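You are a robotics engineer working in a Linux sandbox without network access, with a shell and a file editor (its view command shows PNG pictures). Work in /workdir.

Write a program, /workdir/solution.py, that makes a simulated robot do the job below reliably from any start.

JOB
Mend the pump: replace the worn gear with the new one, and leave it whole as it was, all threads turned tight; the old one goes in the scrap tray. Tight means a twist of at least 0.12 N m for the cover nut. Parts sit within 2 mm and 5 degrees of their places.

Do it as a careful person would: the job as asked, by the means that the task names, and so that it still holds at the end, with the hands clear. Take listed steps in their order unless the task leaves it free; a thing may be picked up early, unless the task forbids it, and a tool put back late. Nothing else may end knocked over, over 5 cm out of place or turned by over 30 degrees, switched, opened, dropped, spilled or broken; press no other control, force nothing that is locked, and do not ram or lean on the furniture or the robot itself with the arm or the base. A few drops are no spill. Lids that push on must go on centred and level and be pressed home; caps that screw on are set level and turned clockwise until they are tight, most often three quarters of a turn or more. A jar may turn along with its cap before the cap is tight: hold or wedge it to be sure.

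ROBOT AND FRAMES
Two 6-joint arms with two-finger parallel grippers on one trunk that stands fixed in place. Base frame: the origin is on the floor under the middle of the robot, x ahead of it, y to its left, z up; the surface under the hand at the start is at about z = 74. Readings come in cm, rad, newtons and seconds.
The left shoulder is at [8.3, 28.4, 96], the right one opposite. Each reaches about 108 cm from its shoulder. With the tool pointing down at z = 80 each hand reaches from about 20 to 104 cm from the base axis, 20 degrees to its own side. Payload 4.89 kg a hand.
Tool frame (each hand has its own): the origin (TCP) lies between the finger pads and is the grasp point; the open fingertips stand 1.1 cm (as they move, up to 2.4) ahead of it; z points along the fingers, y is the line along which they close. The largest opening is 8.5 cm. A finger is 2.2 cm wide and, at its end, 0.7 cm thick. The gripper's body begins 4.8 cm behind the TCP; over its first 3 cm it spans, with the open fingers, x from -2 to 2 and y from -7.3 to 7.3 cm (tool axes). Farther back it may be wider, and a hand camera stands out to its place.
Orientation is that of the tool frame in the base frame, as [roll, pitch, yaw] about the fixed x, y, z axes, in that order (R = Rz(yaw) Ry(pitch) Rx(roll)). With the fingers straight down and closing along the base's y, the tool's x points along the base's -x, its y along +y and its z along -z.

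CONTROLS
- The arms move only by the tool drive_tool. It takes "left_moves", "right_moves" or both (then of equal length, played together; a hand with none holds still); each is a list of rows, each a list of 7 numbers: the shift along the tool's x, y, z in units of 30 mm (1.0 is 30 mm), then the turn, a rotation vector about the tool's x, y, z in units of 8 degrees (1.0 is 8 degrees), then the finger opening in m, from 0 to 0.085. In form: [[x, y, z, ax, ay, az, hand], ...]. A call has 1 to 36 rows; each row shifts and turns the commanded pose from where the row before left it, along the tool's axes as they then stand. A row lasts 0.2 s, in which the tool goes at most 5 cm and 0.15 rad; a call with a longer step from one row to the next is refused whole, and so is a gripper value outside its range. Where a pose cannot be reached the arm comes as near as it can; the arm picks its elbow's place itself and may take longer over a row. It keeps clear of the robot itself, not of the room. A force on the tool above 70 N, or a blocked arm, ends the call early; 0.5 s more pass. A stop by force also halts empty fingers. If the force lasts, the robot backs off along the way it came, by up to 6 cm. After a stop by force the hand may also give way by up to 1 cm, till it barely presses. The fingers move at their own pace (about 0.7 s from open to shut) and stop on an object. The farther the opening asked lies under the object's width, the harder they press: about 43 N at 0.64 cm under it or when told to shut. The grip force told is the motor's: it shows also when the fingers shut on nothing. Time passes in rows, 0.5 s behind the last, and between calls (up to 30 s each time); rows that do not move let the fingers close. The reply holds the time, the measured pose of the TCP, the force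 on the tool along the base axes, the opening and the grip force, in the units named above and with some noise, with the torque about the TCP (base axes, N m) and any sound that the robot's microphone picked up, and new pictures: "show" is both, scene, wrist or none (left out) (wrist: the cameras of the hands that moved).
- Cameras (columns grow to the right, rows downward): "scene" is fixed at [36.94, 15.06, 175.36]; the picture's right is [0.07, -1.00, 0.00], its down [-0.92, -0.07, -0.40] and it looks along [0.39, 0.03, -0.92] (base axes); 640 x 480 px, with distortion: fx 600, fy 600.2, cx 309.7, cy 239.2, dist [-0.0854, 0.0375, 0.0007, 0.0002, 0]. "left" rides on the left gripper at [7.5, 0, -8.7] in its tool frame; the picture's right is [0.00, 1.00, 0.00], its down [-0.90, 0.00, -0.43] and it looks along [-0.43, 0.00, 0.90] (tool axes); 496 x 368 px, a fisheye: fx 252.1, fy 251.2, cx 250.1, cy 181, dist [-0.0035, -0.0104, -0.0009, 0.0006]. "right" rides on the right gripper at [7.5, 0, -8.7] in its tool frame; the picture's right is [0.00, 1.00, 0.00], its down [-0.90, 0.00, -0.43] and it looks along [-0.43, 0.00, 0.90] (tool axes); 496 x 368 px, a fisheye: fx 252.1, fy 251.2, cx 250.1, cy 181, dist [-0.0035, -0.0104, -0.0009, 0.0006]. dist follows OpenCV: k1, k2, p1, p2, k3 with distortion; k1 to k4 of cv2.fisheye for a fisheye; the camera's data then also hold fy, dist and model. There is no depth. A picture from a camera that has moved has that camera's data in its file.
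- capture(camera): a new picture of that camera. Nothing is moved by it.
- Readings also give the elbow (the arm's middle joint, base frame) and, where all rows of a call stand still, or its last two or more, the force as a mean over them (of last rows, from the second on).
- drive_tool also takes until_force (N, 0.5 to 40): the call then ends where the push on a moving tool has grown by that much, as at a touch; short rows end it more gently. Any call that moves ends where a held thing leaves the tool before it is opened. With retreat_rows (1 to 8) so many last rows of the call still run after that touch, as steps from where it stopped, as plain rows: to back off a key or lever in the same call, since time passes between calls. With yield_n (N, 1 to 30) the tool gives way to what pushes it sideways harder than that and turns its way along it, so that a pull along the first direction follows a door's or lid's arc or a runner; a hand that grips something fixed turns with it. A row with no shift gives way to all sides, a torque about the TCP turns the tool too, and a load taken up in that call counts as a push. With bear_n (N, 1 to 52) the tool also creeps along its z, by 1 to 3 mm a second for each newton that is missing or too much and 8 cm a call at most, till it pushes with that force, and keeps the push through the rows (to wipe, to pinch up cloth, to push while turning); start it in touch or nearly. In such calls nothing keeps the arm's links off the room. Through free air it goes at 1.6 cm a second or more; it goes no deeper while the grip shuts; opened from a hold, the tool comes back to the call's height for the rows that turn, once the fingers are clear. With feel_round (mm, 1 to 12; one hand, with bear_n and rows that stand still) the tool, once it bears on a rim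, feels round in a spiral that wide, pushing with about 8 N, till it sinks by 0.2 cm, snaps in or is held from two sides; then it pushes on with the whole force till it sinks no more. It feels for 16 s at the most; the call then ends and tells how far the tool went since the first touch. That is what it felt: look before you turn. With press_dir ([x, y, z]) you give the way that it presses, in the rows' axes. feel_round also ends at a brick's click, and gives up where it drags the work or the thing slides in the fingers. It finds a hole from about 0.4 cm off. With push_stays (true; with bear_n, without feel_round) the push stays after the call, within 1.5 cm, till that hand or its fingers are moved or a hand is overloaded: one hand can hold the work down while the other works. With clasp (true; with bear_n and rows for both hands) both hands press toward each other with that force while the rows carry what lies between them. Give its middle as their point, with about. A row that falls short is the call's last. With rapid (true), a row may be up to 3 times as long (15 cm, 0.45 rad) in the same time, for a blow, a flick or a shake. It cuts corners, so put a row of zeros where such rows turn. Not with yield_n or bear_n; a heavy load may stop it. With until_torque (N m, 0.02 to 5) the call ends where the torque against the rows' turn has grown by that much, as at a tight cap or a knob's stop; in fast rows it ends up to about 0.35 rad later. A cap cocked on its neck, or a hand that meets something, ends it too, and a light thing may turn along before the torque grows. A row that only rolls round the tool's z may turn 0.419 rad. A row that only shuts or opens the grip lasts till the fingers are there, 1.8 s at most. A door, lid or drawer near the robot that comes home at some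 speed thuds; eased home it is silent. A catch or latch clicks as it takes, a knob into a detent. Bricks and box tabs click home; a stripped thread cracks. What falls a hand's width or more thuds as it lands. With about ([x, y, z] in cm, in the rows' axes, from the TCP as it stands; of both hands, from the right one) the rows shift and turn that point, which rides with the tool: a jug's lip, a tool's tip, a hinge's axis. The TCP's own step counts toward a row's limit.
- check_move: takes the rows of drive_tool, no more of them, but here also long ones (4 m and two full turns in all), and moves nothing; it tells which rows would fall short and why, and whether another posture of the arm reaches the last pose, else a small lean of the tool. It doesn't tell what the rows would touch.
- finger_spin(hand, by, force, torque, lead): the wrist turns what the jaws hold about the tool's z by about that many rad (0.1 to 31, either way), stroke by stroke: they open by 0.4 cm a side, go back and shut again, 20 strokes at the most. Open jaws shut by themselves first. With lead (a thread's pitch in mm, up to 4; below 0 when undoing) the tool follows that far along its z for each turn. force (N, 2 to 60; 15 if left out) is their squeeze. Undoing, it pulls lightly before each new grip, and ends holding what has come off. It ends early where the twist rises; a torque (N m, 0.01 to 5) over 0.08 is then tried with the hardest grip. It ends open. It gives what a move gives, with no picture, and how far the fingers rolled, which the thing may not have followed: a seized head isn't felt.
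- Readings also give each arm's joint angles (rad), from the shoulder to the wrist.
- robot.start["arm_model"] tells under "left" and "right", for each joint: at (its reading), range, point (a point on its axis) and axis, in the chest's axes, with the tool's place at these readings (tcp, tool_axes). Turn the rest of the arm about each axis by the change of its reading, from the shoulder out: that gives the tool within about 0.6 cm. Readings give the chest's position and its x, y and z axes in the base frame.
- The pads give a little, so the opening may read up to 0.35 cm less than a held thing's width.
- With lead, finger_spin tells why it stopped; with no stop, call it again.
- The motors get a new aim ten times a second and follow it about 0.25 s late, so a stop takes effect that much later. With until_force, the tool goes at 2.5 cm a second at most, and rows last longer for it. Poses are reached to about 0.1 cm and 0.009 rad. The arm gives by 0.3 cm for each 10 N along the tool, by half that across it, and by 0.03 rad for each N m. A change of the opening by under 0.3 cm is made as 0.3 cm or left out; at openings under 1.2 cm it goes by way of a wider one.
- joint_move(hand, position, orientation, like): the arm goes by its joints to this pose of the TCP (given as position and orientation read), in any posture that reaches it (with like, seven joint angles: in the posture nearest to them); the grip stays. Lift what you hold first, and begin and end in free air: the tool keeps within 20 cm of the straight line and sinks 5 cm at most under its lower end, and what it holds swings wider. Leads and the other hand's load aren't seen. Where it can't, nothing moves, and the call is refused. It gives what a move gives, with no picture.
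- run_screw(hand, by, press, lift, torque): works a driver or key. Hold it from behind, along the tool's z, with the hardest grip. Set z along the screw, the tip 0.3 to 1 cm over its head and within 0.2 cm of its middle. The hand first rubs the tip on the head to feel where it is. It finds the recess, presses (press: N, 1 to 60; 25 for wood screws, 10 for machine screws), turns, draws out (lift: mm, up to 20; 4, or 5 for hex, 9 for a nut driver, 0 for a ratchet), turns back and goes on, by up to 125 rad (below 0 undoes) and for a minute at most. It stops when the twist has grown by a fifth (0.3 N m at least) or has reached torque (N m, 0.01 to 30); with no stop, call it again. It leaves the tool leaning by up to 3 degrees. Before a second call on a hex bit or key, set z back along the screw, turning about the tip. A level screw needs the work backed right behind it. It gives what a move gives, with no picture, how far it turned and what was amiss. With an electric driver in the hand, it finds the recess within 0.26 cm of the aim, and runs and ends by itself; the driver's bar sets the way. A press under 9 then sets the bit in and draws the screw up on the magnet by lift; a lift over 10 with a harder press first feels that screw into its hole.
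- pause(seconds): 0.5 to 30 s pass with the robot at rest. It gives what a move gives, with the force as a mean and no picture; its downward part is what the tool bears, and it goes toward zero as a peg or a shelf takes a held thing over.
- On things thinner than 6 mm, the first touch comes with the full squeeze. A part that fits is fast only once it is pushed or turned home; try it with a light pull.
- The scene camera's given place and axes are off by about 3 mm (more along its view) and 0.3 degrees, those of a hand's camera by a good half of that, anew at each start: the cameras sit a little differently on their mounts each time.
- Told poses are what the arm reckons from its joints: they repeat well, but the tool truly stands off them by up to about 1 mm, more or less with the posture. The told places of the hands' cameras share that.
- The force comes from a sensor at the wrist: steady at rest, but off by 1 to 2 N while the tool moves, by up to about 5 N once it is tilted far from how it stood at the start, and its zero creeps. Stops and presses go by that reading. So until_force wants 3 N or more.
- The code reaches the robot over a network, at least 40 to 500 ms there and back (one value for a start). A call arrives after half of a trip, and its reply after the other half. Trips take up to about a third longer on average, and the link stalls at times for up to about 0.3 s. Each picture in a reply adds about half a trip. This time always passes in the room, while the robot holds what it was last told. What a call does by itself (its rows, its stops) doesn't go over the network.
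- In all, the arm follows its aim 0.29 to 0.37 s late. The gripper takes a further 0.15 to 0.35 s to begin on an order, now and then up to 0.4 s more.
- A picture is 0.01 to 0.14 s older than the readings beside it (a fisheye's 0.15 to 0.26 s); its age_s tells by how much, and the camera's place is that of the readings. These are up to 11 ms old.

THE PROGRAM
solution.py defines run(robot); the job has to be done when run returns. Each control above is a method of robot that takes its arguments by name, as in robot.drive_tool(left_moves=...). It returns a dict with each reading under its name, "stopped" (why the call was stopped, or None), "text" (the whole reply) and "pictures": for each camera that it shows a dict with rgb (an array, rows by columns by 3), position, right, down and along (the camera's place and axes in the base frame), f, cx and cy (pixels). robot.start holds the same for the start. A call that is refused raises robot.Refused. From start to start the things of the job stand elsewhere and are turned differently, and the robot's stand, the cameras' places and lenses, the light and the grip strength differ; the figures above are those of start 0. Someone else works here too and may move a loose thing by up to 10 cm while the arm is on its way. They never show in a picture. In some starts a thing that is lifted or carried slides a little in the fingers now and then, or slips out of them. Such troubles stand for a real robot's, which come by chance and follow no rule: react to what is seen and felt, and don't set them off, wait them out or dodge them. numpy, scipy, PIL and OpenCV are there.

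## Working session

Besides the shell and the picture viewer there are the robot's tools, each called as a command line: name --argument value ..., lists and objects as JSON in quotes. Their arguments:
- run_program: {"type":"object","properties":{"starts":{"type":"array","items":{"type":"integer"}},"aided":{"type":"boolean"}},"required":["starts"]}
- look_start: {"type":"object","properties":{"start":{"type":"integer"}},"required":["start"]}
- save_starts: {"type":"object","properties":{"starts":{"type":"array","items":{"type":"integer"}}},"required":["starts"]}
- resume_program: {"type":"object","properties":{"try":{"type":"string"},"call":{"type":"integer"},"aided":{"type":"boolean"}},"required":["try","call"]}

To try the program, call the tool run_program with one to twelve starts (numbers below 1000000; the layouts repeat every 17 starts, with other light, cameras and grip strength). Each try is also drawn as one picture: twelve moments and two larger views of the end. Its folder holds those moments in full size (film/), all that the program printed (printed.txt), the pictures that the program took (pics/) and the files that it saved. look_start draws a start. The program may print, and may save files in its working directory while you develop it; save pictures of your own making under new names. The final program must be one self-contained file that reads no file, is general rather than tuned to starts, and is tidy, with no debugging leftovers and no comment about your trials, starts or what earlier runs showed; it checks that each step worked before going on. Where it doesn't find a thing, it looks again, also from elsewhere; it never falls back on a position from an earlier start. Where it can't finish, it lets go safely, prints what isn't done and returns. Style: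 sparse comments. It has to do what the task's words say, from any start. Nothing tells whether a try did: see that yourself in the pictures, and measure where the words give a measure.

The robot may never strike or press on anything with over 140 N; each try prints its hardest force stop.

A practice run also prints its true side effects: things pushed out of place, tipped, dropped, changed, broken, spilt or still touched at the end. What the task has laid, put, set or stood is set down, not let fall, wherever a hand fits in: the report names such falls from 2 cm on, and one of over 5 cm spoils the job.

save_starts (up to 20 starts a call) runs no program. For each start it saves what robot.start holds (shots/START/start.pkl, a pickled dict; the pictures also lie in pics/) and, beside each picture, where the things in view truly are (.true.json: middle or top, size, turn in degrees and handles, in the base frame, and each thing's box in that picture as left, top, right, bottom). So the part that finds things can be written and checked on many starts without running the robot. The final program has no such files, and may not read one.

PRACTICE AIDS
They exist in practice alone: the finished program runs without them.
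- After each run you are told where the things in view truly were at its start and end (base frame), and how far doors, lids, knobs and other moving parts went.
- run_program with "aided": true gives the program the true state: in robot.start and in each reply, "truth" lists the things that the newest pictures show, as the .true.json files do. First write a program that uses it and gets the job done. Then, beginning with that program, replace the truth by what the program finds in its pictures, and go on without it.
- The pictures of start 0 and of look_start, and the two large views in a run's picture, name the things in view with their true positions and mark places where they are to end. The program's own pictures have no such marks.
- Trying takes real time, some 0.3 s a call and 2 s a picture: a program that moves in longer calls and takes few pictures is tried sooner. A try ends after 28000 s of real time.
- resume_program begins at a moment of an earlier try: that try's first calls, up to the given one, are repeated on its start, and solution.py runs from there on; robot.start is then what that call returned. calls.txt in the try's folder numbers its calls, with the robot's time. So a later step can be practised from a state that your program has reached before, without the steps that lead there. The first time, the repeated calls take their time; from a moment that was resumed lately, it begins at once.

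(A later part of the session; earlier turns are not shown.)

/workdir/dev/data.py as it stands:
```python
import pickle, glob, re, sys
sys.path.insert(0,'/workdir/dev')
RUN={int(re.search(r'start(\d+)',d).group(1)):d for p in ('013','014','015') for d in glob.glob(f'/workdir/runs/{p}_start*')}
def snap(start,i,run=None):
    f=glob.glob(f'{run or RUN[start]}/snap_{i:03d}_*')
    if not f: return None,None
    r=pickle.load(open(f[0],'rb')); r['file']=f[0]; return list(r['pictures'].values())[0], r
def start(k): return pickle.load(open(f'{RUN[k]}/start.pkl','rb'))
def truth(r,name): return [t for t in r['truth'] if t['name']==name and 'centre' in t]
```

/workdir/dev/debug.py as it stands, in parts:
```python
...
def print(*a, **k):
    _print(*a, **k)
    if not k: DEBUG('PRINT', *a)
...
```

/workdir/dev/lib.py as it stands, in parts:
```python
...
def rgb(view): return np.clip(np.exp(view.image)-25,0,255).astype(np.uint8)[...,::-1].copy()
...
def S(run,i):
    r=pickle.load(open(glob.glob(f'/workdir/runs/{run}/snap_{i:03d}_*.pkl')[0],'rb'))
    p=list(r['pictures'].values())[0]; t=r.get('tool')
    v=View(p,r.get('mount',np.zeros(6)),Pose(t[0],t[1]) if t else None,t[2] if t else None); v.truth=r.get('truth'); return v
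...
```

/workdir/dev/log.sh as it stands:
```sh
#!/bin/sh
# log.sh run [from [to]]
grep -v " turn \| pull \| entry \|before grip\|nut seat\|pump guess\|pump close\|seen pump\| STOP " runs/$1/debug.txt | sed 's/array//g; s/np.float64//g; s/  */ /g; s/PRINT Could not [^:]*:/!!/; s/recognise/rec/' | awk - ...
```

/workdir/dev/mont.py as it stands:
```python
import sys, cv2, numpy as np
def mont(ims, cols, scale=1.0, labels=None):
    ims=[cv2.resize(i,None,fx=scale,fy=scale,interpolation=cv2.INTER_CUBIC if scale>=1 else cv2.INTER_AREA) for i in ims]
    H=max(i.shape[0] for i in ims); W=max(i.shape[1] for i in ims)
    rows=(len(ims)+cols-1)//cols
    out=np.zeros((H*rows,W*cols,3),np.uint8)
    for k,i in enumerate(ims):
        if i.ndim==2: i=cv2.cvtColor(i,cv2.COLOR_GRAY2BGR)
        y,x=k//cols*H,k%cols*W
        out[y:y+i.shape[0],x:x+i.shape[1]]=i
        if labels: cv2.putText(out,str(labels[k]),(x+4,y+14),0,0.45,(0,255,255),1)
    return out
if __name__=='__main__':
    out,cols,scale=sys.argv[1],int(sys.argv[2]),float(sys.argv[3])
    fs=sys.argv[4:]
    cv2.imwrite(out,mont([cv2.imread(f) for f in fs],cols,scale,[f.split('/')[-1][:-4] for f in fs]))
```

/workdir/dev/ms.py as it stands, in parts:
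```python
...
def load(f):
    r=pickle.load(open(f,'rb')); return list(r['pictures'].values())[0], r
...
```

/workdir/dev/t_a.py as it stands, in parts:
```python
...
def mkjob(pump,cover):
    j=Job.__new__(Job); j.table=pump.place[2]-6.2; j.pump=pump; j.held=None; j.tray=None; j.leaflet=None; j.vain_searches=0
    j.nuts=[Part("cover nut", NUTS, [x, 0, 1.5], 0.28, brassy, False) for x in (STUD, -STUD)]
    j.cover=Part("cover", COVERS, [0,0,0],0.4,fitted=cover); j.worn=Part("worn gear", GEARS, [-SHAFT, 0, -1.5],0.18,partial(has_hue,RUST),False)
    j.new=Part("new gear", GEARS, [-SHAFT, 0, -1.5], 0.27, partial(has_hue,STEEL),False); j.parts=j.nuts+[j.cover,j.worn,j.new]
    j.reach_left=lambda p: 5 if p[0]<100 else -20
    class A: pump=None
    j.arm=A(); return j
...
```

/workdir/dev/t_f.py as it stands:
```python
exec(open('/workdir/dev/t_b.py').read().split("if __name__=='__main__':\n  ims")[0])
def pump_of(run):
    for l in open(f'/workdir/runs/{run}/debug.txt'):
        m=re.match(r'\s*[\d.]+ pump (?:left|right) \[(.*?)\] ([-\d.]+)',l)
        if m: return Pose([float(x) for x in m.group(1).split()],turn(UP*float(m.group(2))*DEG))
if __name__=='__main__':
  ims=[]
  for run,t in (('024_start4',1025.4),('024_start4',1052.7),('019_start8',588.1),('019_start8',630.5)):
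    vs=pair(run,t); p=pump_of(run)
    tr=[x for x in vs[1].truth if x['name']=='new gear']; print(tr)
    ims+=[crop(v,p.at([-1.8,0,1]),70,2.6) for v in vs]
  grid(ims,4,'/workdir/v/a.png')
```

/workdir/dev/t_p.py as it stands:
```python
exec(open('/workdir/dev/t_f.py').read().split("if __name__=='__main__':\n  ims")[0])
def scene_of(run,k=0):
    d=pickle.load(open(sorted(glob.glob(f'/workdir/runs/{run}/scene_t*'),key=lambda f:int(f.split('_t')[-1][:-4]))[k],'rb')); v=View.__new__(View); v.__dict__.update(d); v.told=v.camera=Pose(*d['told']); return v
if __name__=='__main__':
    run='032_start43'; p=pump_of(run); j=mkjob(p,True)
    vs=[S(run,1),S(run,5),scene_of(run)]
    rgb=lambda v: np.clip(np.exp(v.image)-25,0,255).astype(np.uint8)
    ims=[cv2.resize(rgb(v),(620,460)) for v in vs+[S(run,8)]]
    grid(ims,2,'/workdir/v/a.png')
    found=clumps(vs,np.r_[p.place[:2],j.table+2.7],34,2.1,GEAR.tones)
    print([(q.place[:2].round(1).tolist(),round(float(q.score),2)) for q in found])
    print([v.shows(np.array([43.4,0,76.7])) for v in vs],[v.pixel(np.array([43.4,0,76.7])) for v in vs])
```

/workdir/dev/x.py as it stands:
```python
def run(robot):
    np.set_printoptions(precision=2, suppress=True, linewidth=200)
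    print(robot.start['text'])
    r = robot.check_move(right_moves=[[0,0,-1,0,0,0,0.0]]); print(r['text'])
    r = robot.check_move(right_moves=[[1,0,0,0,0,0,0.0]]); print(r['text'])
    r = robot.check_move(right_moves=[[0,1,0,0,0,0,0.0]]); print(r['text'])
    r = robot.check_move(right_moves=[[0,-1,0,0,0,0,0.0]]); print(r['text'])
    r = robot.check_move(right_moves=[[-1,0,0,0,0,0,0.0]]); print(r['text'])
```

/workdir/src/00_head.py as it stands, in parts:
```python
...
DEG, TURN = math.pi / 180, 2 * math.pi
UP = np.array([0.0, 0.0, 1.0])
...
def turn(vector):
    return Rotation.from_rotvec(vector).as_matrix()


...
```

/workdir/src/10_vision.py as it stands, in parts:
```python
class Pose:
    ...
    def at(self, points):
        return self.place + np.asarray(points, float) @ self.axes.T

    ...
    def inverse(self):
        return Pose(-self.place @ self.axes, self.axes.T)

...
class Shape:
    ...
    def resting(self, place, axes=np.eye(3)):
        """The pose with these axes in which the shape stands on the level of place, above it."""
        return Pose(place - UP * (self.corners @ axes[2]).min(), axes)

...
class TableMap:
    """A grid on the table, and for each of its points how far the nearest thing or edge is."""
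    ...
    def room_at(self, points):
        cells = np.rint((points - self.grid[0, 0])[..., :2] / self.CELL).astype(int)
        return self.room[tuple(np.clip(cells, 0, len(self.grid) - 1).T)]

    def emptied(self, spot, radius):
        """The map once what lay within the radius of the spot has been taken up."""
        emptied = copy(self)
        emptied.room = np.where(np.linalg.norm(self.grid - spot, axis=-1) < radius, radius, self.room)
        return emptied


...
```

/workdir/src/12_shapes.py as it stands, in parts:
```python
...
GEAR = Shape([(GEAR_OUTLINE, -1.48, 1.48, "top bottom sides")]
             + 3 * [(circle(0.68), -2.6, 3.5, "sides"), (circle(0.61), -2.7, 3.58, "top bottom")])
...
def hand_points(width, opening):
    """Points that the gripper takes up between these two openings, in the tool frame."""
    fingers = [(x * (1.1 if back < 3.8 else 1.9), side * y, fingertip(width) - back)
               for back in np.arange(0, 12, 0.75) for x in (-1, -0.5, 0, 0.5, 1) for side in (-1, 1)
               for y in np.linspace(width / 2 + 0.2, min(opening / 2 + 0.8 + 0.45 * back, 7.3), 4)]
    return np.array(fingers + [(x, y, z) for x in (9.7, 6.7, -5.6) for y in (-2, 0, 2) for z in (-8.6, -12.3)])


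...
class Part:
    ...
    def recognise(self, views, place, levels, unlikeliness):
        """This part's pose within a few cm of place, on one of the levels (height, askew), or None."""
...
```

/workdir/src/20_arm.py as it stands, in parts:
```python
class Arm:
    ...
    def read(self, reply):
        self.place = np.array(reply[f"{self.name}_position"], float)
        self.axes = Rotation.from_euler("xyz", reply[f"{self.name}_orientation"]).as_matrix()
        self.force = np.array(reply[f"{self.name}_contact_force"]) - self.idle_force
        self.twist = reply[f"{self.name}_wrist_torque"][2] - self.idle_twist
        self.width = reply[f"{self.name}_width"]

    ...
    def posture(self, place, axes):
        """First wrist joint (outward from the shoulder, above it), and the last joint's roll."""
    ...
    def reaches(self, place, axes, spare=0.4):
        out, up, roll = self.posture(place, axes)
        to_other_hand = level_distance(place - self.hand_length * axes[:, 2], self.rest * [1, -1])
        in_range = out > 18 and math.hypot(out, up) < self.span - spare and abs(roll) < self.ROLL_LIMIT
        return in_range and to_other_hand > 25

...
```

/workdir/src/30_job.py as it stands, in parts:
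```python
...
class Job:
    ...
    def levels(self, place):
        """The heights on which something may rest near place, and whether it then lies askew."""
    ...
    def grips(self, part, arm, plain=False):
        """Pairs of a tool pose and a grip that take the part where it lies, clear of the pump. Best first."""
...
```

```bash
cd /workdir; dev/log.sh 037_start76 300 1800 | head -150
```

```text
 306.2 set down True [ 0.01 -0.02 -0. ]
 315.2 rec worn gear [((0.56), ([63.56, -8.43, 77.2 ]), 0, 0.7)]
 319.1 tray [63.51 -8.55]
 319.1 STEP fit the new gear
 326.1 drive 0.3 0.7124585509300232 [ 1.8 0.02 -1.5 ]
 332.0 rec new gear [((0.57), ([49.95, 10.68, 76.74]), 0, 17.9)]
 340.5 gripped new gear 1.36 [0. 0.01 0.04] [-0.6 -0.3 0.4] lean 0 pitch 0
 345.0 SLIP new gear [50.62 11.32 88.03] [-13.74 12.88 7.75]
 345.0 !! the new gear slipped out of the fingers.
 347.9 STEP fit the new gear
 353.1 drive 0.3 0.7073491811752319 [ 1.81 0.01 -1.5 ]
 358.9 rec new gear [((0.1), ([53.96, 7.66, 76.93]), 104, 66.7)]
 374.0 changes [(([30.9, 44.2]), 3.6), (([40.8, 45.6]), 94.2), (([49.4, 10.9]), 49.9), (([49.9, 27.1]), 63.0), (([48.4, 33.8]), 9.3), (([63.2, 6.6]), 
 381.7 rec new gear [((0.22), ([51.39, 28.81, 76.21]), 90, -90.1)]
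 396.0 rec new gear [((0.43), ([51.34, 27.96, 75.98]), 90, -90.5)]
 408.9 gripped new gear 1.36 [-0.07 -0.04 0.01] [-1.1 -0.1 0.3] lean 0 pitch 90
 410.7 lay new gear 43 [41.01 9.55 74.08] -75 47 3.6
 420.5 set down True [-0.06 -0.06 -0.35]
 430.8 rec new gear [((0.52), ([40.96, 9.42, 76.33]), 40, 105.4)]
 450.1 gripped new gear 4.12 [ 0.06 0.01 -0.02] [-0.1 0.4 0.1] lean 0 pitch 40
 451.9 lay new gear 0 [40.96 9.42 74.08] 0 40 1.0
 457.6 set down True [ 0.02 0.02 -0.05]
 467.1 rec new gear [((0.54), ([41.09, 9.31, 76.72]), 0, -3.1)]
 476.0 gripped new gear 1.4 [ 0.01 0. -0.04] [-0.1 -0.1 0.1] lean 0 pitch 0
 480.3 SLIP new gear [47.49 13.3 88.07] [-11.76 16.02 7.79]
 480.3 !! the new gear slipped out of the fingers.
 483.2 STEP fit the new gear
 488.3 drive 0.3 0.70187908411026 [ 1.8 0.01 -1.5 ]
 494.2 rec new gear [((0.06), ([50.88, 14.98, 77.3 ]), 60, 14.5)]
 508.7 changes [(([29.7, 48.2]), 3.9), (([33.9, 49. ]), 5.8), (([38.5, 9.2]), 46.1), (([40.8, 45.6]), 94.5), (([57.5, 8.4]), 124.0), (([47.3, 22.5]), 
 515.9 rec new gear [((0.39), ([39.31, 8.89, 76.48]), 45, -131.5)]
 540.5 gripped new gear 4.28 [-0.06 -0.01 0.03] [0.3 0.3 0.8] lean 4 pitch 45
 542.3 lay new gear 43 [39.31 8.89 74.08] 0 4 1.0
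 542.3 lay new gear 43 [45.51 -0.95 74.08] -30 4 1.0
 550.4 set down True [ 0.09 0. -0.07]
 559.7 rec new gear [((0.42), ([45.51, -0.97, 76.43]), 43, -166.5)]
 575.0 gripped new gear 4.28 [ 0.08 -0.04 0.03] [ 0.2 -0.7 0.3] lean 3 pitch 40
 576.8 lay new gear 0 [39.51 11.05 74.08] 90 40 1.0
 579.5 SLIP new gear [42.3 5.39 88. ] [-19.68 21.2 7.72]
 579.5 !! the new gear slipped out of the fingers.
 582.5 STEP fit the new gear
 588.5 drive 0.3 0.7176610231399536 [ 1.79 0.02 -1.5 ]
 595.1 rec new gear [((0.06), ([41.44, 1.89, 76.16]), 90, -166.9)]
 609.6 changes [(([30.4, 44.5]), 6.5), (([40.8, 45.6]), 94.9), (([57.4, 8.4]), 123.8), (([47.3, 22.6]), 7.9), (([48.3, 33.9]), 8.1), (([64.5, -8.3]), 
 618.0 rec new gear [((0.15), ([49.23, 21.73, 76.84]), 48, -162.5)]
 632.6 rec new gear [((0.16), ([51.18, 33.55, 76.05]), 95, -69.1)]
 648.5 rec new gear [(0.06, ([60.74, 8.98, 79.04]), 81, -136.4)]
 666.9 leads [(([47.6, 31.7]), 0.59), (([56.5, 33.3]), 0.52), (([57.3, 15.1]), 0.51), (([25.7, 3.5]), 0.44)]
 676.7 rec new gear [((0.14), ([50.57, 33.68, 76.2 ]), 49, -160.2)]
 691.2 rec new gear [(0.2, ([58.37, 33.79, 77.75]), 82, -28.9)]
 706.4 rec new gear [(0.23, ([57.56, 17.96, 78.03]), 105, -146.8)]
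 726.9 pump leads [(([62.2, 23.2, 82.3]), 0.27), (([62.1, 25.4, 82.3]), 0.25), (([67.9, 28. , 77.8]), 0.2), (([68.2, 22.5, 77.8]), 0.18)]
 732.6 on seat new gear 0.06 [0.17 0.23 3.9 ] 28.1
 732.6 rec new gear [(0.28, ([59.95, 24.65, 80.72]), 89, 163.9)]
 766.6 !! the new gear has moved.
 770.3 STEP fit the new gear
 775.0 on seat new gear 0.08 [-0.23 -0.24 2.66] 24.1
 775.0 rec new gear [(0.24, ([60.65, 21.2 , 79.29]), 74, -68.8)]
 804.3 changes [(([40.8, 45.6]), 94.1), (([49.4, 11. ]), 50.0), (([47.4, 22.6]), 7.7), (([48.3, 33.9]), 8.0), (([63.3, 6.6]), 70.6), (([64.6, -8.2]), 
 811.1 rec new gear [((0.14), ([45.08, 22. , 76.42]), 30, 60.8)]
 825.9 rec new gear [((0.14), ([49.96, 34.07, 76.5 ]), 31, 163.5)]
 841.0 rec new gear [((0.08), ([54.41, 6.16, 76.63]), 123, 81.3)]
 862.0 pump leads [(([62.2, 25.1, 82.3]), 0.24), (([68.1, 22.1, 77.8]), 0.24), (([67.9, 28.3, 77.8]), 0.23), (([62.2, 23.7, 82.3]), 0.23)]
 867.7 on seat new gear 0.1 [-0.2 -0.23 3.93] 20.4
 867.7 rec new gear [(0.27, ([59.94, 25.1 , 81.01]), 78, 114.2)]
 897.7 rec new gear [(0.23, ([67.83, 21.3 , 80.64]), 63, -43.0)]
 928.9 rec new gear [(0.21, ([66.63, 28.48, 80.11]), 77, 168.1)]
 966.7 leads [(([83. , 7.2]), 0.53), (([70.8, 40.6]), 0.43), (([58. , 34.2]), 0.39), (([41.9, 49.2]), 0.35)]
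 976.5 rec new gear [((0.25), ([86.7 , 4.88, 76.54]), 23, -0.2)]
 992.6 rec new gear [((0.17), ([71.11, 43.14, 76.76]), 100, -102.8)]
1007.7 rec new gear [((0.19), ([60.67, 34.5 , 76.96]), 93, -22.8)]
1026.4 leads [(([56.7, 41. ]), 0.48), (([71.1, 40.6]), 0.43), (([83.4, 7.3]), 0.36), (([42. , 38.1]), 0.31)]
1035.8 rec new gear [((0.22), ([56.41, 43.89, 76.41]), 71, 141.4)]
1051.4 rec new gear [((0.22), ([40.89, 40.88, 75.64]), 94, -169.1)]
1066.0 rec new gear [((0.28), ([41.06, 42. , 76.46]), 125, 85.7)]
1085.3 leads [(([55.8, 41. ]), 0.56), (([70.4, 40.6]), 0.52), (([57.3, 34.4]), 0.43), (([41. , 38.1]), 0.36)]
1094.8 rec new gear [((0.24), ([41.36, 46.11, 76.72]), 38, -68.2)]
1111.9 rec new gear []
1127.2 rec new gear []
1146.2 leads [(([26.4, -2. ]), 0.49), (([57.6, 14.3]), 0.47), (([81.5, 5.5]), 0.42), (([68.3, 14.9]), 0.33)]
1157.1 rec new gear [((0.25), ([24.14, 2.82, 76.12]), 90, 0.3)]
1174.0 rec new gear [((0.21), ([57.73, 17.62, 77.13]), 102, -155.6)]
1190.4 rec new gear [((0.24), ([84.83, 5.22, 76.96]), 80, 54.4)]
1210.9 leads [(([48.4, 35.3]), 0.55), (([57.4, 36. ]), 0.54), (([70. , 42.3]), 0.49), (([56.5, 60.7]), 0.46)]
1220.7 rec new gear [((0.18), ([58.73, 33.37, 76.18]), 90, 89.8)]
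1237.1 rec new gear [((0.16), ([71.95, 43.33, 76.41]), 104, -146.6)]
1253.1 rec new gear [((0.2), ([55.7 , 59.75, 76.67]), 104, 76.1)]
1270.0 drive 0.2 0.7015095949172974 [ 1.8 0.01 -1.5 ]
1276.2 rec new gear [((0.2), ([39.05, 44.65, 76.46]), 104, -101.3)]
1289.9 changes [(([29.7, 46.3]), 5.0), (([35.5, 56.9]), 7.2), (([40.8, 45.7]), 95.7), (([49.5, 10.9]), 50.9), (([47.4, 22.6]), 7.8), (([48.3, 33.9]), 
1296.9 rec new gear [((0.14), ([49.74, 32.92, 76.9 ]), 29, -138.4)]
1312.5 rec new gear [((0.05), ([39.37, 52.62, 76.53]), 43, -117.0)]
1329.3 rec new gear [((0.14), ([49.47, 23.07, 77.09]), 125, 16.8)]
1348.2 leads [(([57.2, 35.2]), 0.5), (([24.9, 21.3]), 0.47), (([69.8, 60.6]), 0.45), (([69.5, 41.8]), 0.43)]
1359.0 rec new gear [(0.18, ([58.56, 34.02, 77.66]), 83, 75.5)]
1375.3 rec new gear [((0.25), ([24.5 , 17.68, 76.06]), 90, -0.9)]
1393.3 rec new gear [((0.17), ([68.83, 61.19, 76.42]), 101, -67.6)]
1416.4 pump leads [(([62.2, 25.4, 82.3]), 0.3), (([62.2, 23.2, 82.3]), 0.27), (([67.9, 28. , 77.8]), 0.21), (([68.2, 22.4, 77.8]), 0.18)]
1422.2 on seat new gear 0.08 [ 0. -0. 0.02] 20.2
1422.2 rec new gear [(0.26, ([59.96, 25.15, 80.69]), 90, -176.8)]
1453.4 on seat new gear 0.06 [-0.14 -0.24 2.97] 0.8
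1453.4 rec new gear [(0.27, ([59.97, 24.59, 81.2 ]), 101, -103.5)]
1486.8 rec new gear [(0.21, ([66.53, 27.02, 82.87]), 74, 163.0)]
1521.5 leads [(([56.7, 41. ]), 0.48), (([71.1, 40.7]), 0.42), (([57.9, 34.1]), 0.39), (([83.2, 7.3]), 0.36)]
1532.1 rec new gear [((0.22), ([56.48, 43.3 , 77. ]), 101, -149.6)]
1548.6 rec new gear [((0.18), ([72.04, 43.23, 77. ]), 102, -156.2)]
1567.0 rec new gear [((0.26), ([85.56, 6.64, 77.04]), 71, 17.8)]
1588.5 leads [(([55.8, 40.9]), 0.54), (([70.4, 40.6]), 0.5), (([57.5, 34.3]), 0.44), (([41. , 38.1]), 0.35)]
1599.2 rec new gear [((0.23), ([41.27, 40.9 , 75.71]), 96, -114.1)]
1615.6 rec new gear [((0.22), ([41.39, 46.03, 76.35]), 39, -68.1)]
1633.1 rec new gear [(0.11, ([60.57, 13.85, 77.42]), 90, -90.1)]
1652.8 leads [(([57.6, 14.3]), 0.49), (([26.6, -1.9]), 0.48), (([81.5, 5.7]), 0.43), (([68.1, 14.8]), 0.39)]
1664.1 rec new gear [(0.21, ([57.68, 17.69, 77.29]), 103, -153.0)]
1681.9 rec new gear [((0.24), ([24.11, 2.36, 76.14]), 90, 0.2)]
1700.1 rec new gear [((0.24), ([84.77, 5.35, 76.33]), 71, 39.5)]
1721.7 leads [(([48.4, 35.3]), 0.55), (([69.7, 42.8]), 0.52), (([57.6, 35.8]), 0.52), (([67.9, 35.8]), 0.46)]
1730.8 rec new gear [((0.17), ([71.87, 43.45, 77. ]), 105, -146.2)]
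1746.3 rec new gear [((0.17), ([67.83, 34.92, 76.04]), 101, -69.0)]
1761.9 rec new gear [((0.21), ([56.84, 57.39, 76.8 ]), 60, 130.5)]
1761.9 !! the new gear is not in sight.
```

View /workdir/runs/037_start76/film.png

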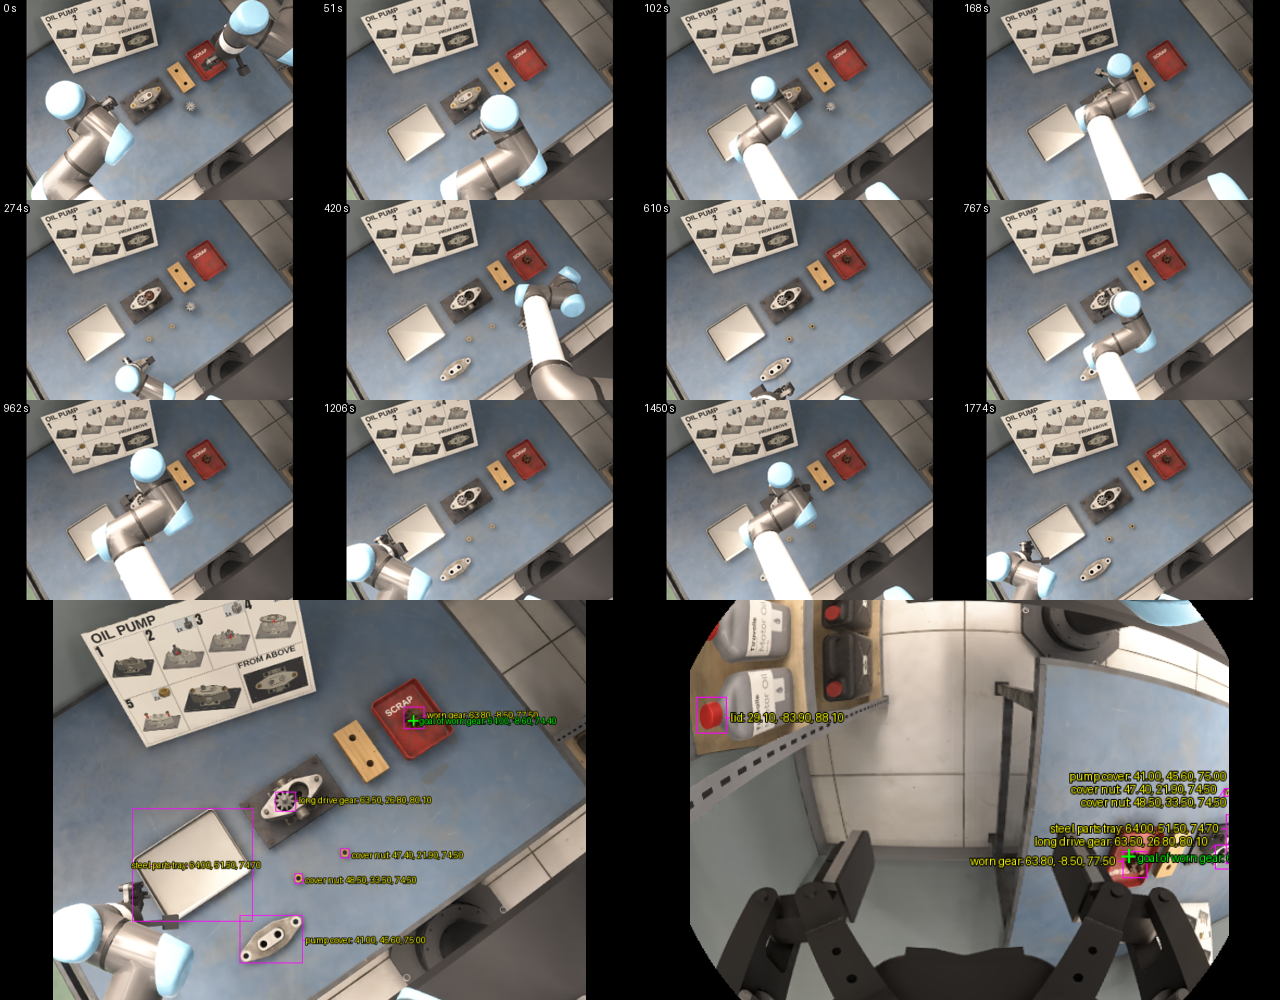

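```bash
cd /workdir && ls runs/037_start76/ | grep "_t5[0-9][0-9]" ; cat dev/resume.py; cat dev/t_r.py | head -40; grep " turn " runs/037_start72/debug.txt | tail -12 | cut -c1-110; grep " turn " runs/037_start78/debug.txt | tail -6| cut -c1-110
```

```text
scene_t509.pkl
snap_044_left_t513.pkl
snap_045_left_t516.pkl
snap_046_left_t530.pkl
snap_047_left_t535.pkl
snap_048_left_t557.pkl
snap_049_left_t560.pkl
snap_050_left_t566.pkl
snap_051_left_t570.pkl
snap_052_left_t586.pkl
snap_053_left_t588.pkl
snap_054_left_t592.pkl
snap_055_left_t595.pkl
"""resume.py RUN TIME [edit]: builds dev/x.py that restores the job's state saved at that time, and prints the call number."""
import sys, pickle, glob, re, numpy as np
run, t = sys.argv[1], float(sys.argv[2])
st = pickle.load(open(f"/workdir/shots/{int(run.split('start')[1]) % 17}/start.pkl", 'rb'))
line = min(open(f'/workdir/runs/{run}/states.txt'), key=lambda l: abs(float(l.split()[0]) - t))
t = float(line.split()[0])
calls = [l.split() for l in open(f'/workdir/runs/{run}/calls.txt')]
print('call', max(int(c[0]) for c in calls if float(c[1]) <= t + 0.06 and c[3] != 'capture'), 't', t)
state = re.sub(r'np\.(float64|float32)\(([^)]*)\)', r'\2', line.split(' ', 1)[1]).replace('np.True_', 'True').replace('np.False_', 'False')
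open('/workdir/dev/x.py', 'w').write(f'''
_i0 = Job.__init__
def _i1(self, robot):
    robot.start.setdefault('arm_model', {st['arm_model']!r}); robot.start.setdefault('chest position', {list(st['chest position'])!r}); robot.start.setdefault('pictures', {{}})
    _i0(self, robot); s = {state}
    P = lambda p: p and Pose(p[0], np.array(p[1]), p[2])
    self.pump, self.table, self.done = P(s['pump']), s['table'], s['done']
    self.leaflet = P(s.get('leaflet'))
    self.tray = s['tray'] and np.array(s['tray'], np.float32)
    for a, (p, m, o) in zip(self.arms, s['arms']):
        a.pump, a.mount, a.opening = P(p), np.array(m), o
        if a.name == s['arm']: self.arm = a
        if a.name in s['parked']: self.parked.append(a)
    for part, (p, seat, fitted, undone, fell) in zip(self.parts, s['parts']):
        part.pose, part.seat, part.fitted, part.undone, part.fell = P(p), P(seat), fitted, undone, fell
    d = _pk.loads({open(sorted(glob.glob(f'/workdir/runs/{run}/scene_t*'),key=lambda f:int(f.split('_t')[-1][:-4]))[0],'rb').read()!r}); v = View.__new__(View); v.__dict__.update(d); v.told = v.camera = Pose(*d['told']); self.first_scene = v
    self.steps = [x for x in self.steps if x[0] not in self.done][:{sys.argv[3] if len(sys.argv) > 3 else 99}]
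Job.__init__ = _i1
''')
exec(open('/workdir/dev/t_p.py').read().split("if __name__=='__main__':\n    run")[0])
G={0:(83.6,19.8),1:(80.9,22.2),2:(81,-14.7),3:(43.5,18),4:(75.7,-10.3),5:(45.4,11.6),6:(74,-11.9),7:(89.8,-11.4),8:(49.9,10.6),9:(43.4,0),11:(61.6,-3.8),15:(76.3,9.6),16:(95.2,13.8)}
for run in sorted(r.split('/')[-1] for r in glob.glob('/workdir/runs/03*')):
    k=int(run.split('start')[1])%17
    p=pump_of(run); vs=[S(run,1),S(run,5),scene_of(run)]; j=mkjob(p,True)
    for n in j.nuts: n.fitted=True
    j.leaflet=scan(vs,LEAFLET_FOOT,[Pose(p.place+[22,0,-6.2],a) for a in attitudes(range(-40,41,1))],14,0.3)[0]
    print(run,G.get(k),end=' ')
    DEBUG=lambda *a: print([(x[0].tolist(),x[1]) for x in a[1]])
    j.table_leads(j.new,vs,p.place)
 511.8 turn 1588 [ 88.43 -16.45  84.4 ] [ 2.  -2.2  0. ] 0.04 1.68 
 521.4 turn 1289 [ 88.41 -16.47  84.27] [ 2.1 -1.5  0.3] 0.04 1.68 
 531.1 turn 988 [ 88.4  -16.47  84.15] [ 2.8 -1.6  0.2] 0.01 1.68 
 540.0 turn 688 [ 88.4  -16.46  84.03] [ 1.9 -1.1 -0.1] 0.02 1.68 
 548.8 turn 389 [ 88.36 -16.48  83.9 ] [ 1.9 -1.5  0. ] 0.01 1.68 
 558.7 turn 88 [ 88.4  -16.45  83.73] [ 2.2 -1.9  0.1] 0.02 1.68 
 565.4 turn 40 [ 88.46 -16.35  83.73] [4.3 2.1 0.2] 0.04 1.68 
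 570.1 turn -25 [ 88.55 -16.36  83.71] [-0.1  0.9  1.2] -0.08 1.68 STOP
 571.3 turn -28 [ 88.55 -16.36  83.71] [-0.4  0.1  0.8] 0.13 1.68 
 572.1 turn -29 [ 88.55 -16.36  83.71] [ 0.2 -0.1  0. ] 0.15 1.68 
 573.0 turn -30 [ 88.55 -16.37  83.71] [ 0.  -0.3  0.7] 0.14 1.68 
 574.0 turn -31 [ 88.55 -16.37  83.71] [ 0.7 -0.3  0.3] 0.22 1.68 
 554.6 turn -18 [73.55 18.67 83.77] [ 0.5 -0.9  0. ] 0.17 1.67 
 555.5 turn -19 [73.55 18.67 83.77] [ 0.  -0.9  0.1] 0.2 1.67 
 556.3 turn -20 [73.55 18.67 83.77] [0.5 0.2 0.2] 0.18 1.67 
 557.2 turn -21 [73.55 18.67 83.77] [ 0.4 -0.2  0.3] 0.15 1.67 
 558.1 turn -22 [73.56 18.67 83.77] [ 0.6 -0.5  0.2] 0.2 1.71 
 559.1 turn -23 [73.56 18.66 83.77] [ 0.3 -0.2  0. ] 0.28 1.71 
```

```bash
cd /workdir && sed -n 1,200p dev/t_p.py | head -30; grep -n "def mkjob" -A14 dev/*.py | head -30;  grep -n "^def S(" -A8 dev/*.py | head -12; grep -A3 " 515.9 " runs/037_start76/debug.txt | cut -c1-200; awk '$2>515 && $2<552' runs/037_start76/calls.txt | cut -c1-120
```

```text
exec(open('/workdir/dev/t_f.py').read().split("if __name__=='__main__':\n  ims")[0])
def scene_of(run,k=0):
    d=pickle.load(open(sorted(glob.glob(f'/workdir/runs/{run}/scene_t*'),key=lambda f:int(f.split('_t')[-1][:-4]))[k],'rb')); v=View.__new__(View); v.__dict__.update(d); v.told=v.camera=Pose(*d['told']); return v
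if __name__=='__main__':
    run='032_start43'; p=pump_of(run); j=mkjob(p,True)
    vs=[S(run,1),S(run,5),scene_of(run)]
    rgb=lambda v: np.clip(np.exp(v.image)-25,0,255).astype(np.uint8)
    ims=[cv2.resize(rgb(v),(620,460)) for v in vs+[S(run,8)]]
    grid(ims,2,'/workdir/v/a.png')
    found=clumps(vs,np.r_[p.place[:2],j.table+2.7],34,2.1,GEAR.tones)
    print([(q.place[:2].round(1).tolist(),round(float(q.score),2)) for q in found])
    print([v.shows(np.array([43.4,0,76.7])) for v in vs],[v.pixel(np.array([43.4,0,76.7])) for v in vs])
dev/t_a.py:2:def mkjob(pump,cover):
dev/t_a.py-3-    j=Job.__new__(Job); j.table=pump.place[2]-6.2; j.pump=pump; j.held=None; j.tray=None; j.leaflet=None; j.vain_searches=0
dev/t_a.py-4-    j.nuts=[Part("cover nut", NUTS, [x, 0, 1.5], 0.28, brassy, False) for x in (STUD, -STUD)]
dev/t_a.py-5-    j.cover=Part("cover", COVERS, [0,0,0],0.4,fitted=cover); j.worn=Part("worn gear", GEARS, [-SHAFT, 0, -1.5],0.18,partial(has_hue,RUST),False)
dev/t_a.py-6-    j.new=Part("new gear", GEARS, [-SHAFT, 0, -1.5], 0.27, partial(has_hue,STEEL),False); j.parts=j.nuts+[j.cover,j.worn,j.new]
dev/t_a.py-7-    j.reach_left=lambda p: 5 if p[0]<100 else -20
dev/t_a.py-8-    class A: pump=None
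dev/t_a.py-9-    j.arm=A(); return j
dev/t_a.py-10-if __name__=='__main__':
dev/t_a.py-11-    import re
dev/t_a.py-12-    DEBUG=lambda *a: print(*a)
dev/t_a.py-13-    run='019_start8'; pump=Pose([63.45,24.95,80.2],turn(UP*90.14*DEG))
dev/t_a.py-14-    names=sorted(glob.glob(f'/workdir/runs/{run}/snap_*'))
dev/t_a.py-15-    T=[int(re.search(r'_t(\d+)',n).group(1)) for n in names]
dev/t_a.py-16-    def pair(t):
dev/lib.py:22:def S(run,i):
dev/lib.py-23-    r=pickle.load(open(glob.glob(f'/workdir/runs/{run}/snap_{i:03d}_*.pkl')[0],'rb'))
dev/lib.py-24-    p=list(r['pictures'].values())[0]; t=r.get('tool')
dev/lib.py-25-    v=View(p,r.get('mount',np.zeros(6)),Pose(t[0],t[1]) if t else None,t[2] if t else None); v.truth=r.get('truth'); return v
dev/lib.py-26-def crop(v,place,half=40,scale=4):
dev/lib.py-27-    c=v.pixel(np.array(place,float)); return cv2.resize(cv2.getRectSubPix(rgb(v),(2*half,2*half),(float(c[0]),float(c[1]))),None,fx=scale,fy=scale,interpolation=cv2.INTER_CUBIC)
dev/lib.py-28-def grid(ims,cols,path):
dev/lib.py-29-    h=max(i.shape[0] for i in ims); w=max(i.shape[1] for i in ims); rows=(len(ims)+cols-1)//cols
dev/lib.py-30-    out=np.zeros((rows*h,cols*w,3),np.uint8)
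 515.9 recognise new gear [(np.float64(0.39), array([39.31,  8.89, 76.48]), 45, -131.5)]
 535.0 before grip 0.38 0.39 1.0
 540.5 gripped new gear 4.28 [-0.06 -0.01  0.03] [0.3 0.3 0.8] lean 4 pitch 45
 542.3 lay new gear 43 [39.31  8.89 74.08] 0 4 1.0
207 515.9 s drive_tool
208 516.3 s capture
209 530.4 s drive_tool
210 530.8 s capture
211 535.0 s drive_tool
212 535.3 s capture
213 538.1 s drive_tool
214 540.5 s drive_tool
215 542.3 s drive_tool
216 546.2 s drive_tool
217 550.4 s drive_tool
218 551.9 s drive_tool
```

```bash
cd /workdir && head -12 dev/lib.py; cat > dev/t_s.py <<'EOF'
exec(open('/workdir/dev/t_p.py').read().split("if __name__=='__main__':\n    run")[0])
run='037_start76'; p=pump_of(run); j=mkjob(p,False)
class R: start=pickle.load(open('/workdir/shots/8/start.pkl','rb'))
arm=Arm(R,'left'); j.arm=arm; j.arms=[arm,Arm(R,'right')]
DEBUG=lambda *a: print(*a)
part=j.new; vs=[S(run,44),S(run,45)]
part.pose=part.recognise(vs,np.array([38.5,9.2,76]),j.levels(np.array([38.5,9.2,76])),partial(j.unlikeliness,part))
opts=j.grips(part,arm)
tool,grip=opts[0]; print(tool.place,tool.axes.round(2),tool.score,grip.width,grip.beyond)
table=TableMap(S(run,46),np.append((p.place-[16,0,0])[:2],j.table))
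cv2.imwrite('/workdir/v/a.png',np.hstack([cv2.resize(np.clip(table.room*20,0,255).astype(np.uint8)[::-1,::-1],(560,560))[...,None].repeat(3,2),cv2.resize(rgb(S(run,46))[...,::-1],(755,560))]))
held=tool.inverse()@part.pose; arm.place,arm.axes=tool.place+UP*1.5,tool.axes; j.held=(part,held,4.28)
pose,hand=arm.tool@held,hand_points(4.28,4.28+1.4)
hinge=np.cross(UP,pose.axes[:,2]); hinge/=np.linalg.norm(hinge)
axes=turn(hinge*(-pose.tilt))@pose.axes
for spot in (np.array([39.3,8.9,j.table]),np.array([45.5,-1,j.table])):
  for yaw in range(-180,180,30):
    rest=GEAR.resting(spot,turn(UP*yaw*DEG)@axes); t=rest@held.inverse(); pts=t.at(hand); wrist=t.place-arm.hand_length*t.axes[:,2]
    print(yaw,wrist.round(0),pts[:,2].min().round(1),np.round(arm.posture(t.place,t.axes),1),arm.reaches(t.place,t.axes,1.0),table.emptied(spot,6).room_at(pts[pts[:,2]<j.table+12]).min().round(1))
EOF
python3 dev/t_s.py
```

```text
import sys, glob
sys.path.insert(0,'/workdir/dev')
from data import *
from mont import mont
import time
exec(''.join(open(f).read() for f in sorted(glob.glob('/workdir/src/*.py'))))
np.set_printoptions(precision=2,suppress=True,linewidth=160)
def rgb(view): return np.clip(np.exp(view.image)-25,0,255).astype(np.uint8)[...,::-1].copy()
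def show(img,gain=1): return np.clip((np.exp(img)-25)*gain,0,255).astype(np.uint8)[...,::-1].copy()
def overlay(view,shape,pose,scale=3,half=None):
    pts,_=shape.edges(pose.within(view.camera.place)); px=view.pixel(pose.at(pts))
    im=cv2.resize(rgb(view),None,fx=scale,fy=scale,interpolation=cv2.INTER_CUBIC)
recognise new gear [(np.float64(0.4), array([39.31,  8.89, 76.48]), 45, -131.6)]
[39.29  8.94 77.34] [[-0.94 -0.35  0.02]
 [-0.35  0.93 -0.06]
 [-0.   -0.07 -1.  ]] -0.5220999051875795 4.2 1.3
-180 [23.  2. 95.] 75.1 [31.6 -4.6  2. ] True 0.0
-150 [28. -5. 95.] 75.1 [40.7  0.5  1.3] True 0.0
-120 [37. -9. 95.] 75.1 [49.3  3.7  0.7] True 0.0
-90 [46. -8. 95.] 75.1 [54.7  5.1  0.4] True 0.0
-60 [53. -2. 95.] 75.1 [56.1  5.6  0.1] True 1.8
-30 [57.  7. 95.] 75.1 [53.4  5.5 -0.2] True 1.9
0 [56. 16. 95.] 75.1 [46.9  4.8 -0.5] True 1.8
30 [50. 23. 95.] 75.1 [37.3  3.  -0.9] True 0.0
60 [42. 26. 95.] 75.1 [26.6 -0.7 -1.5] True 1.7
90 [33. 25. 95.] 75.1 [19.4 -5.9 -2.2] True 0.0
120 [25. 20. 95.] 75.1 [19.  -8.4 -2.9] False 0.0
150 [22. 11. 95.] 75.1 [24.2 -7.9  2.7] True 0.0
-180 [29. -8. 95.] 75.1 [43.6 -4.3  2. ] True 0.0
-150 [ 35. -15.  95.] 75.1 [52.7  0.8  1.2] True 0.0
-120 [ 43. -19.  95.] 75.1 [61.4  3.9  0.7] True 0.0
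-90 [ 52. -17.  95.] 75.1 [66.6  5.2  0.3] True 0.0
-60 [ 60. -12.  95.] 75.1 [67.7  5.6  0. ] True 0.0
-30 [63. -3. 95.] 75.1 [64.4  5.3 -0.3] True 0.0
0 [62.  6. 95.] 75.1 [57.2  4.4 -0.6] True 0.0
30 [56. 13. 95.] 75.1 [47.1  1.9 -1.1] True 0.0
60 [48. 17. 95.] 75.1 [37.2 -2.8 -1.8] True 0.0
90 [39. 15. 95.] 75.1 [31.8 -7.1 -2.5] True 0.0
120 [31. 10. 95.] 75.1 [31.7 -8.6 -3.1] False 0.0
150 [28.  1. 95.] 75.1 [36.4 -7.7  2.7] True 0.0
```

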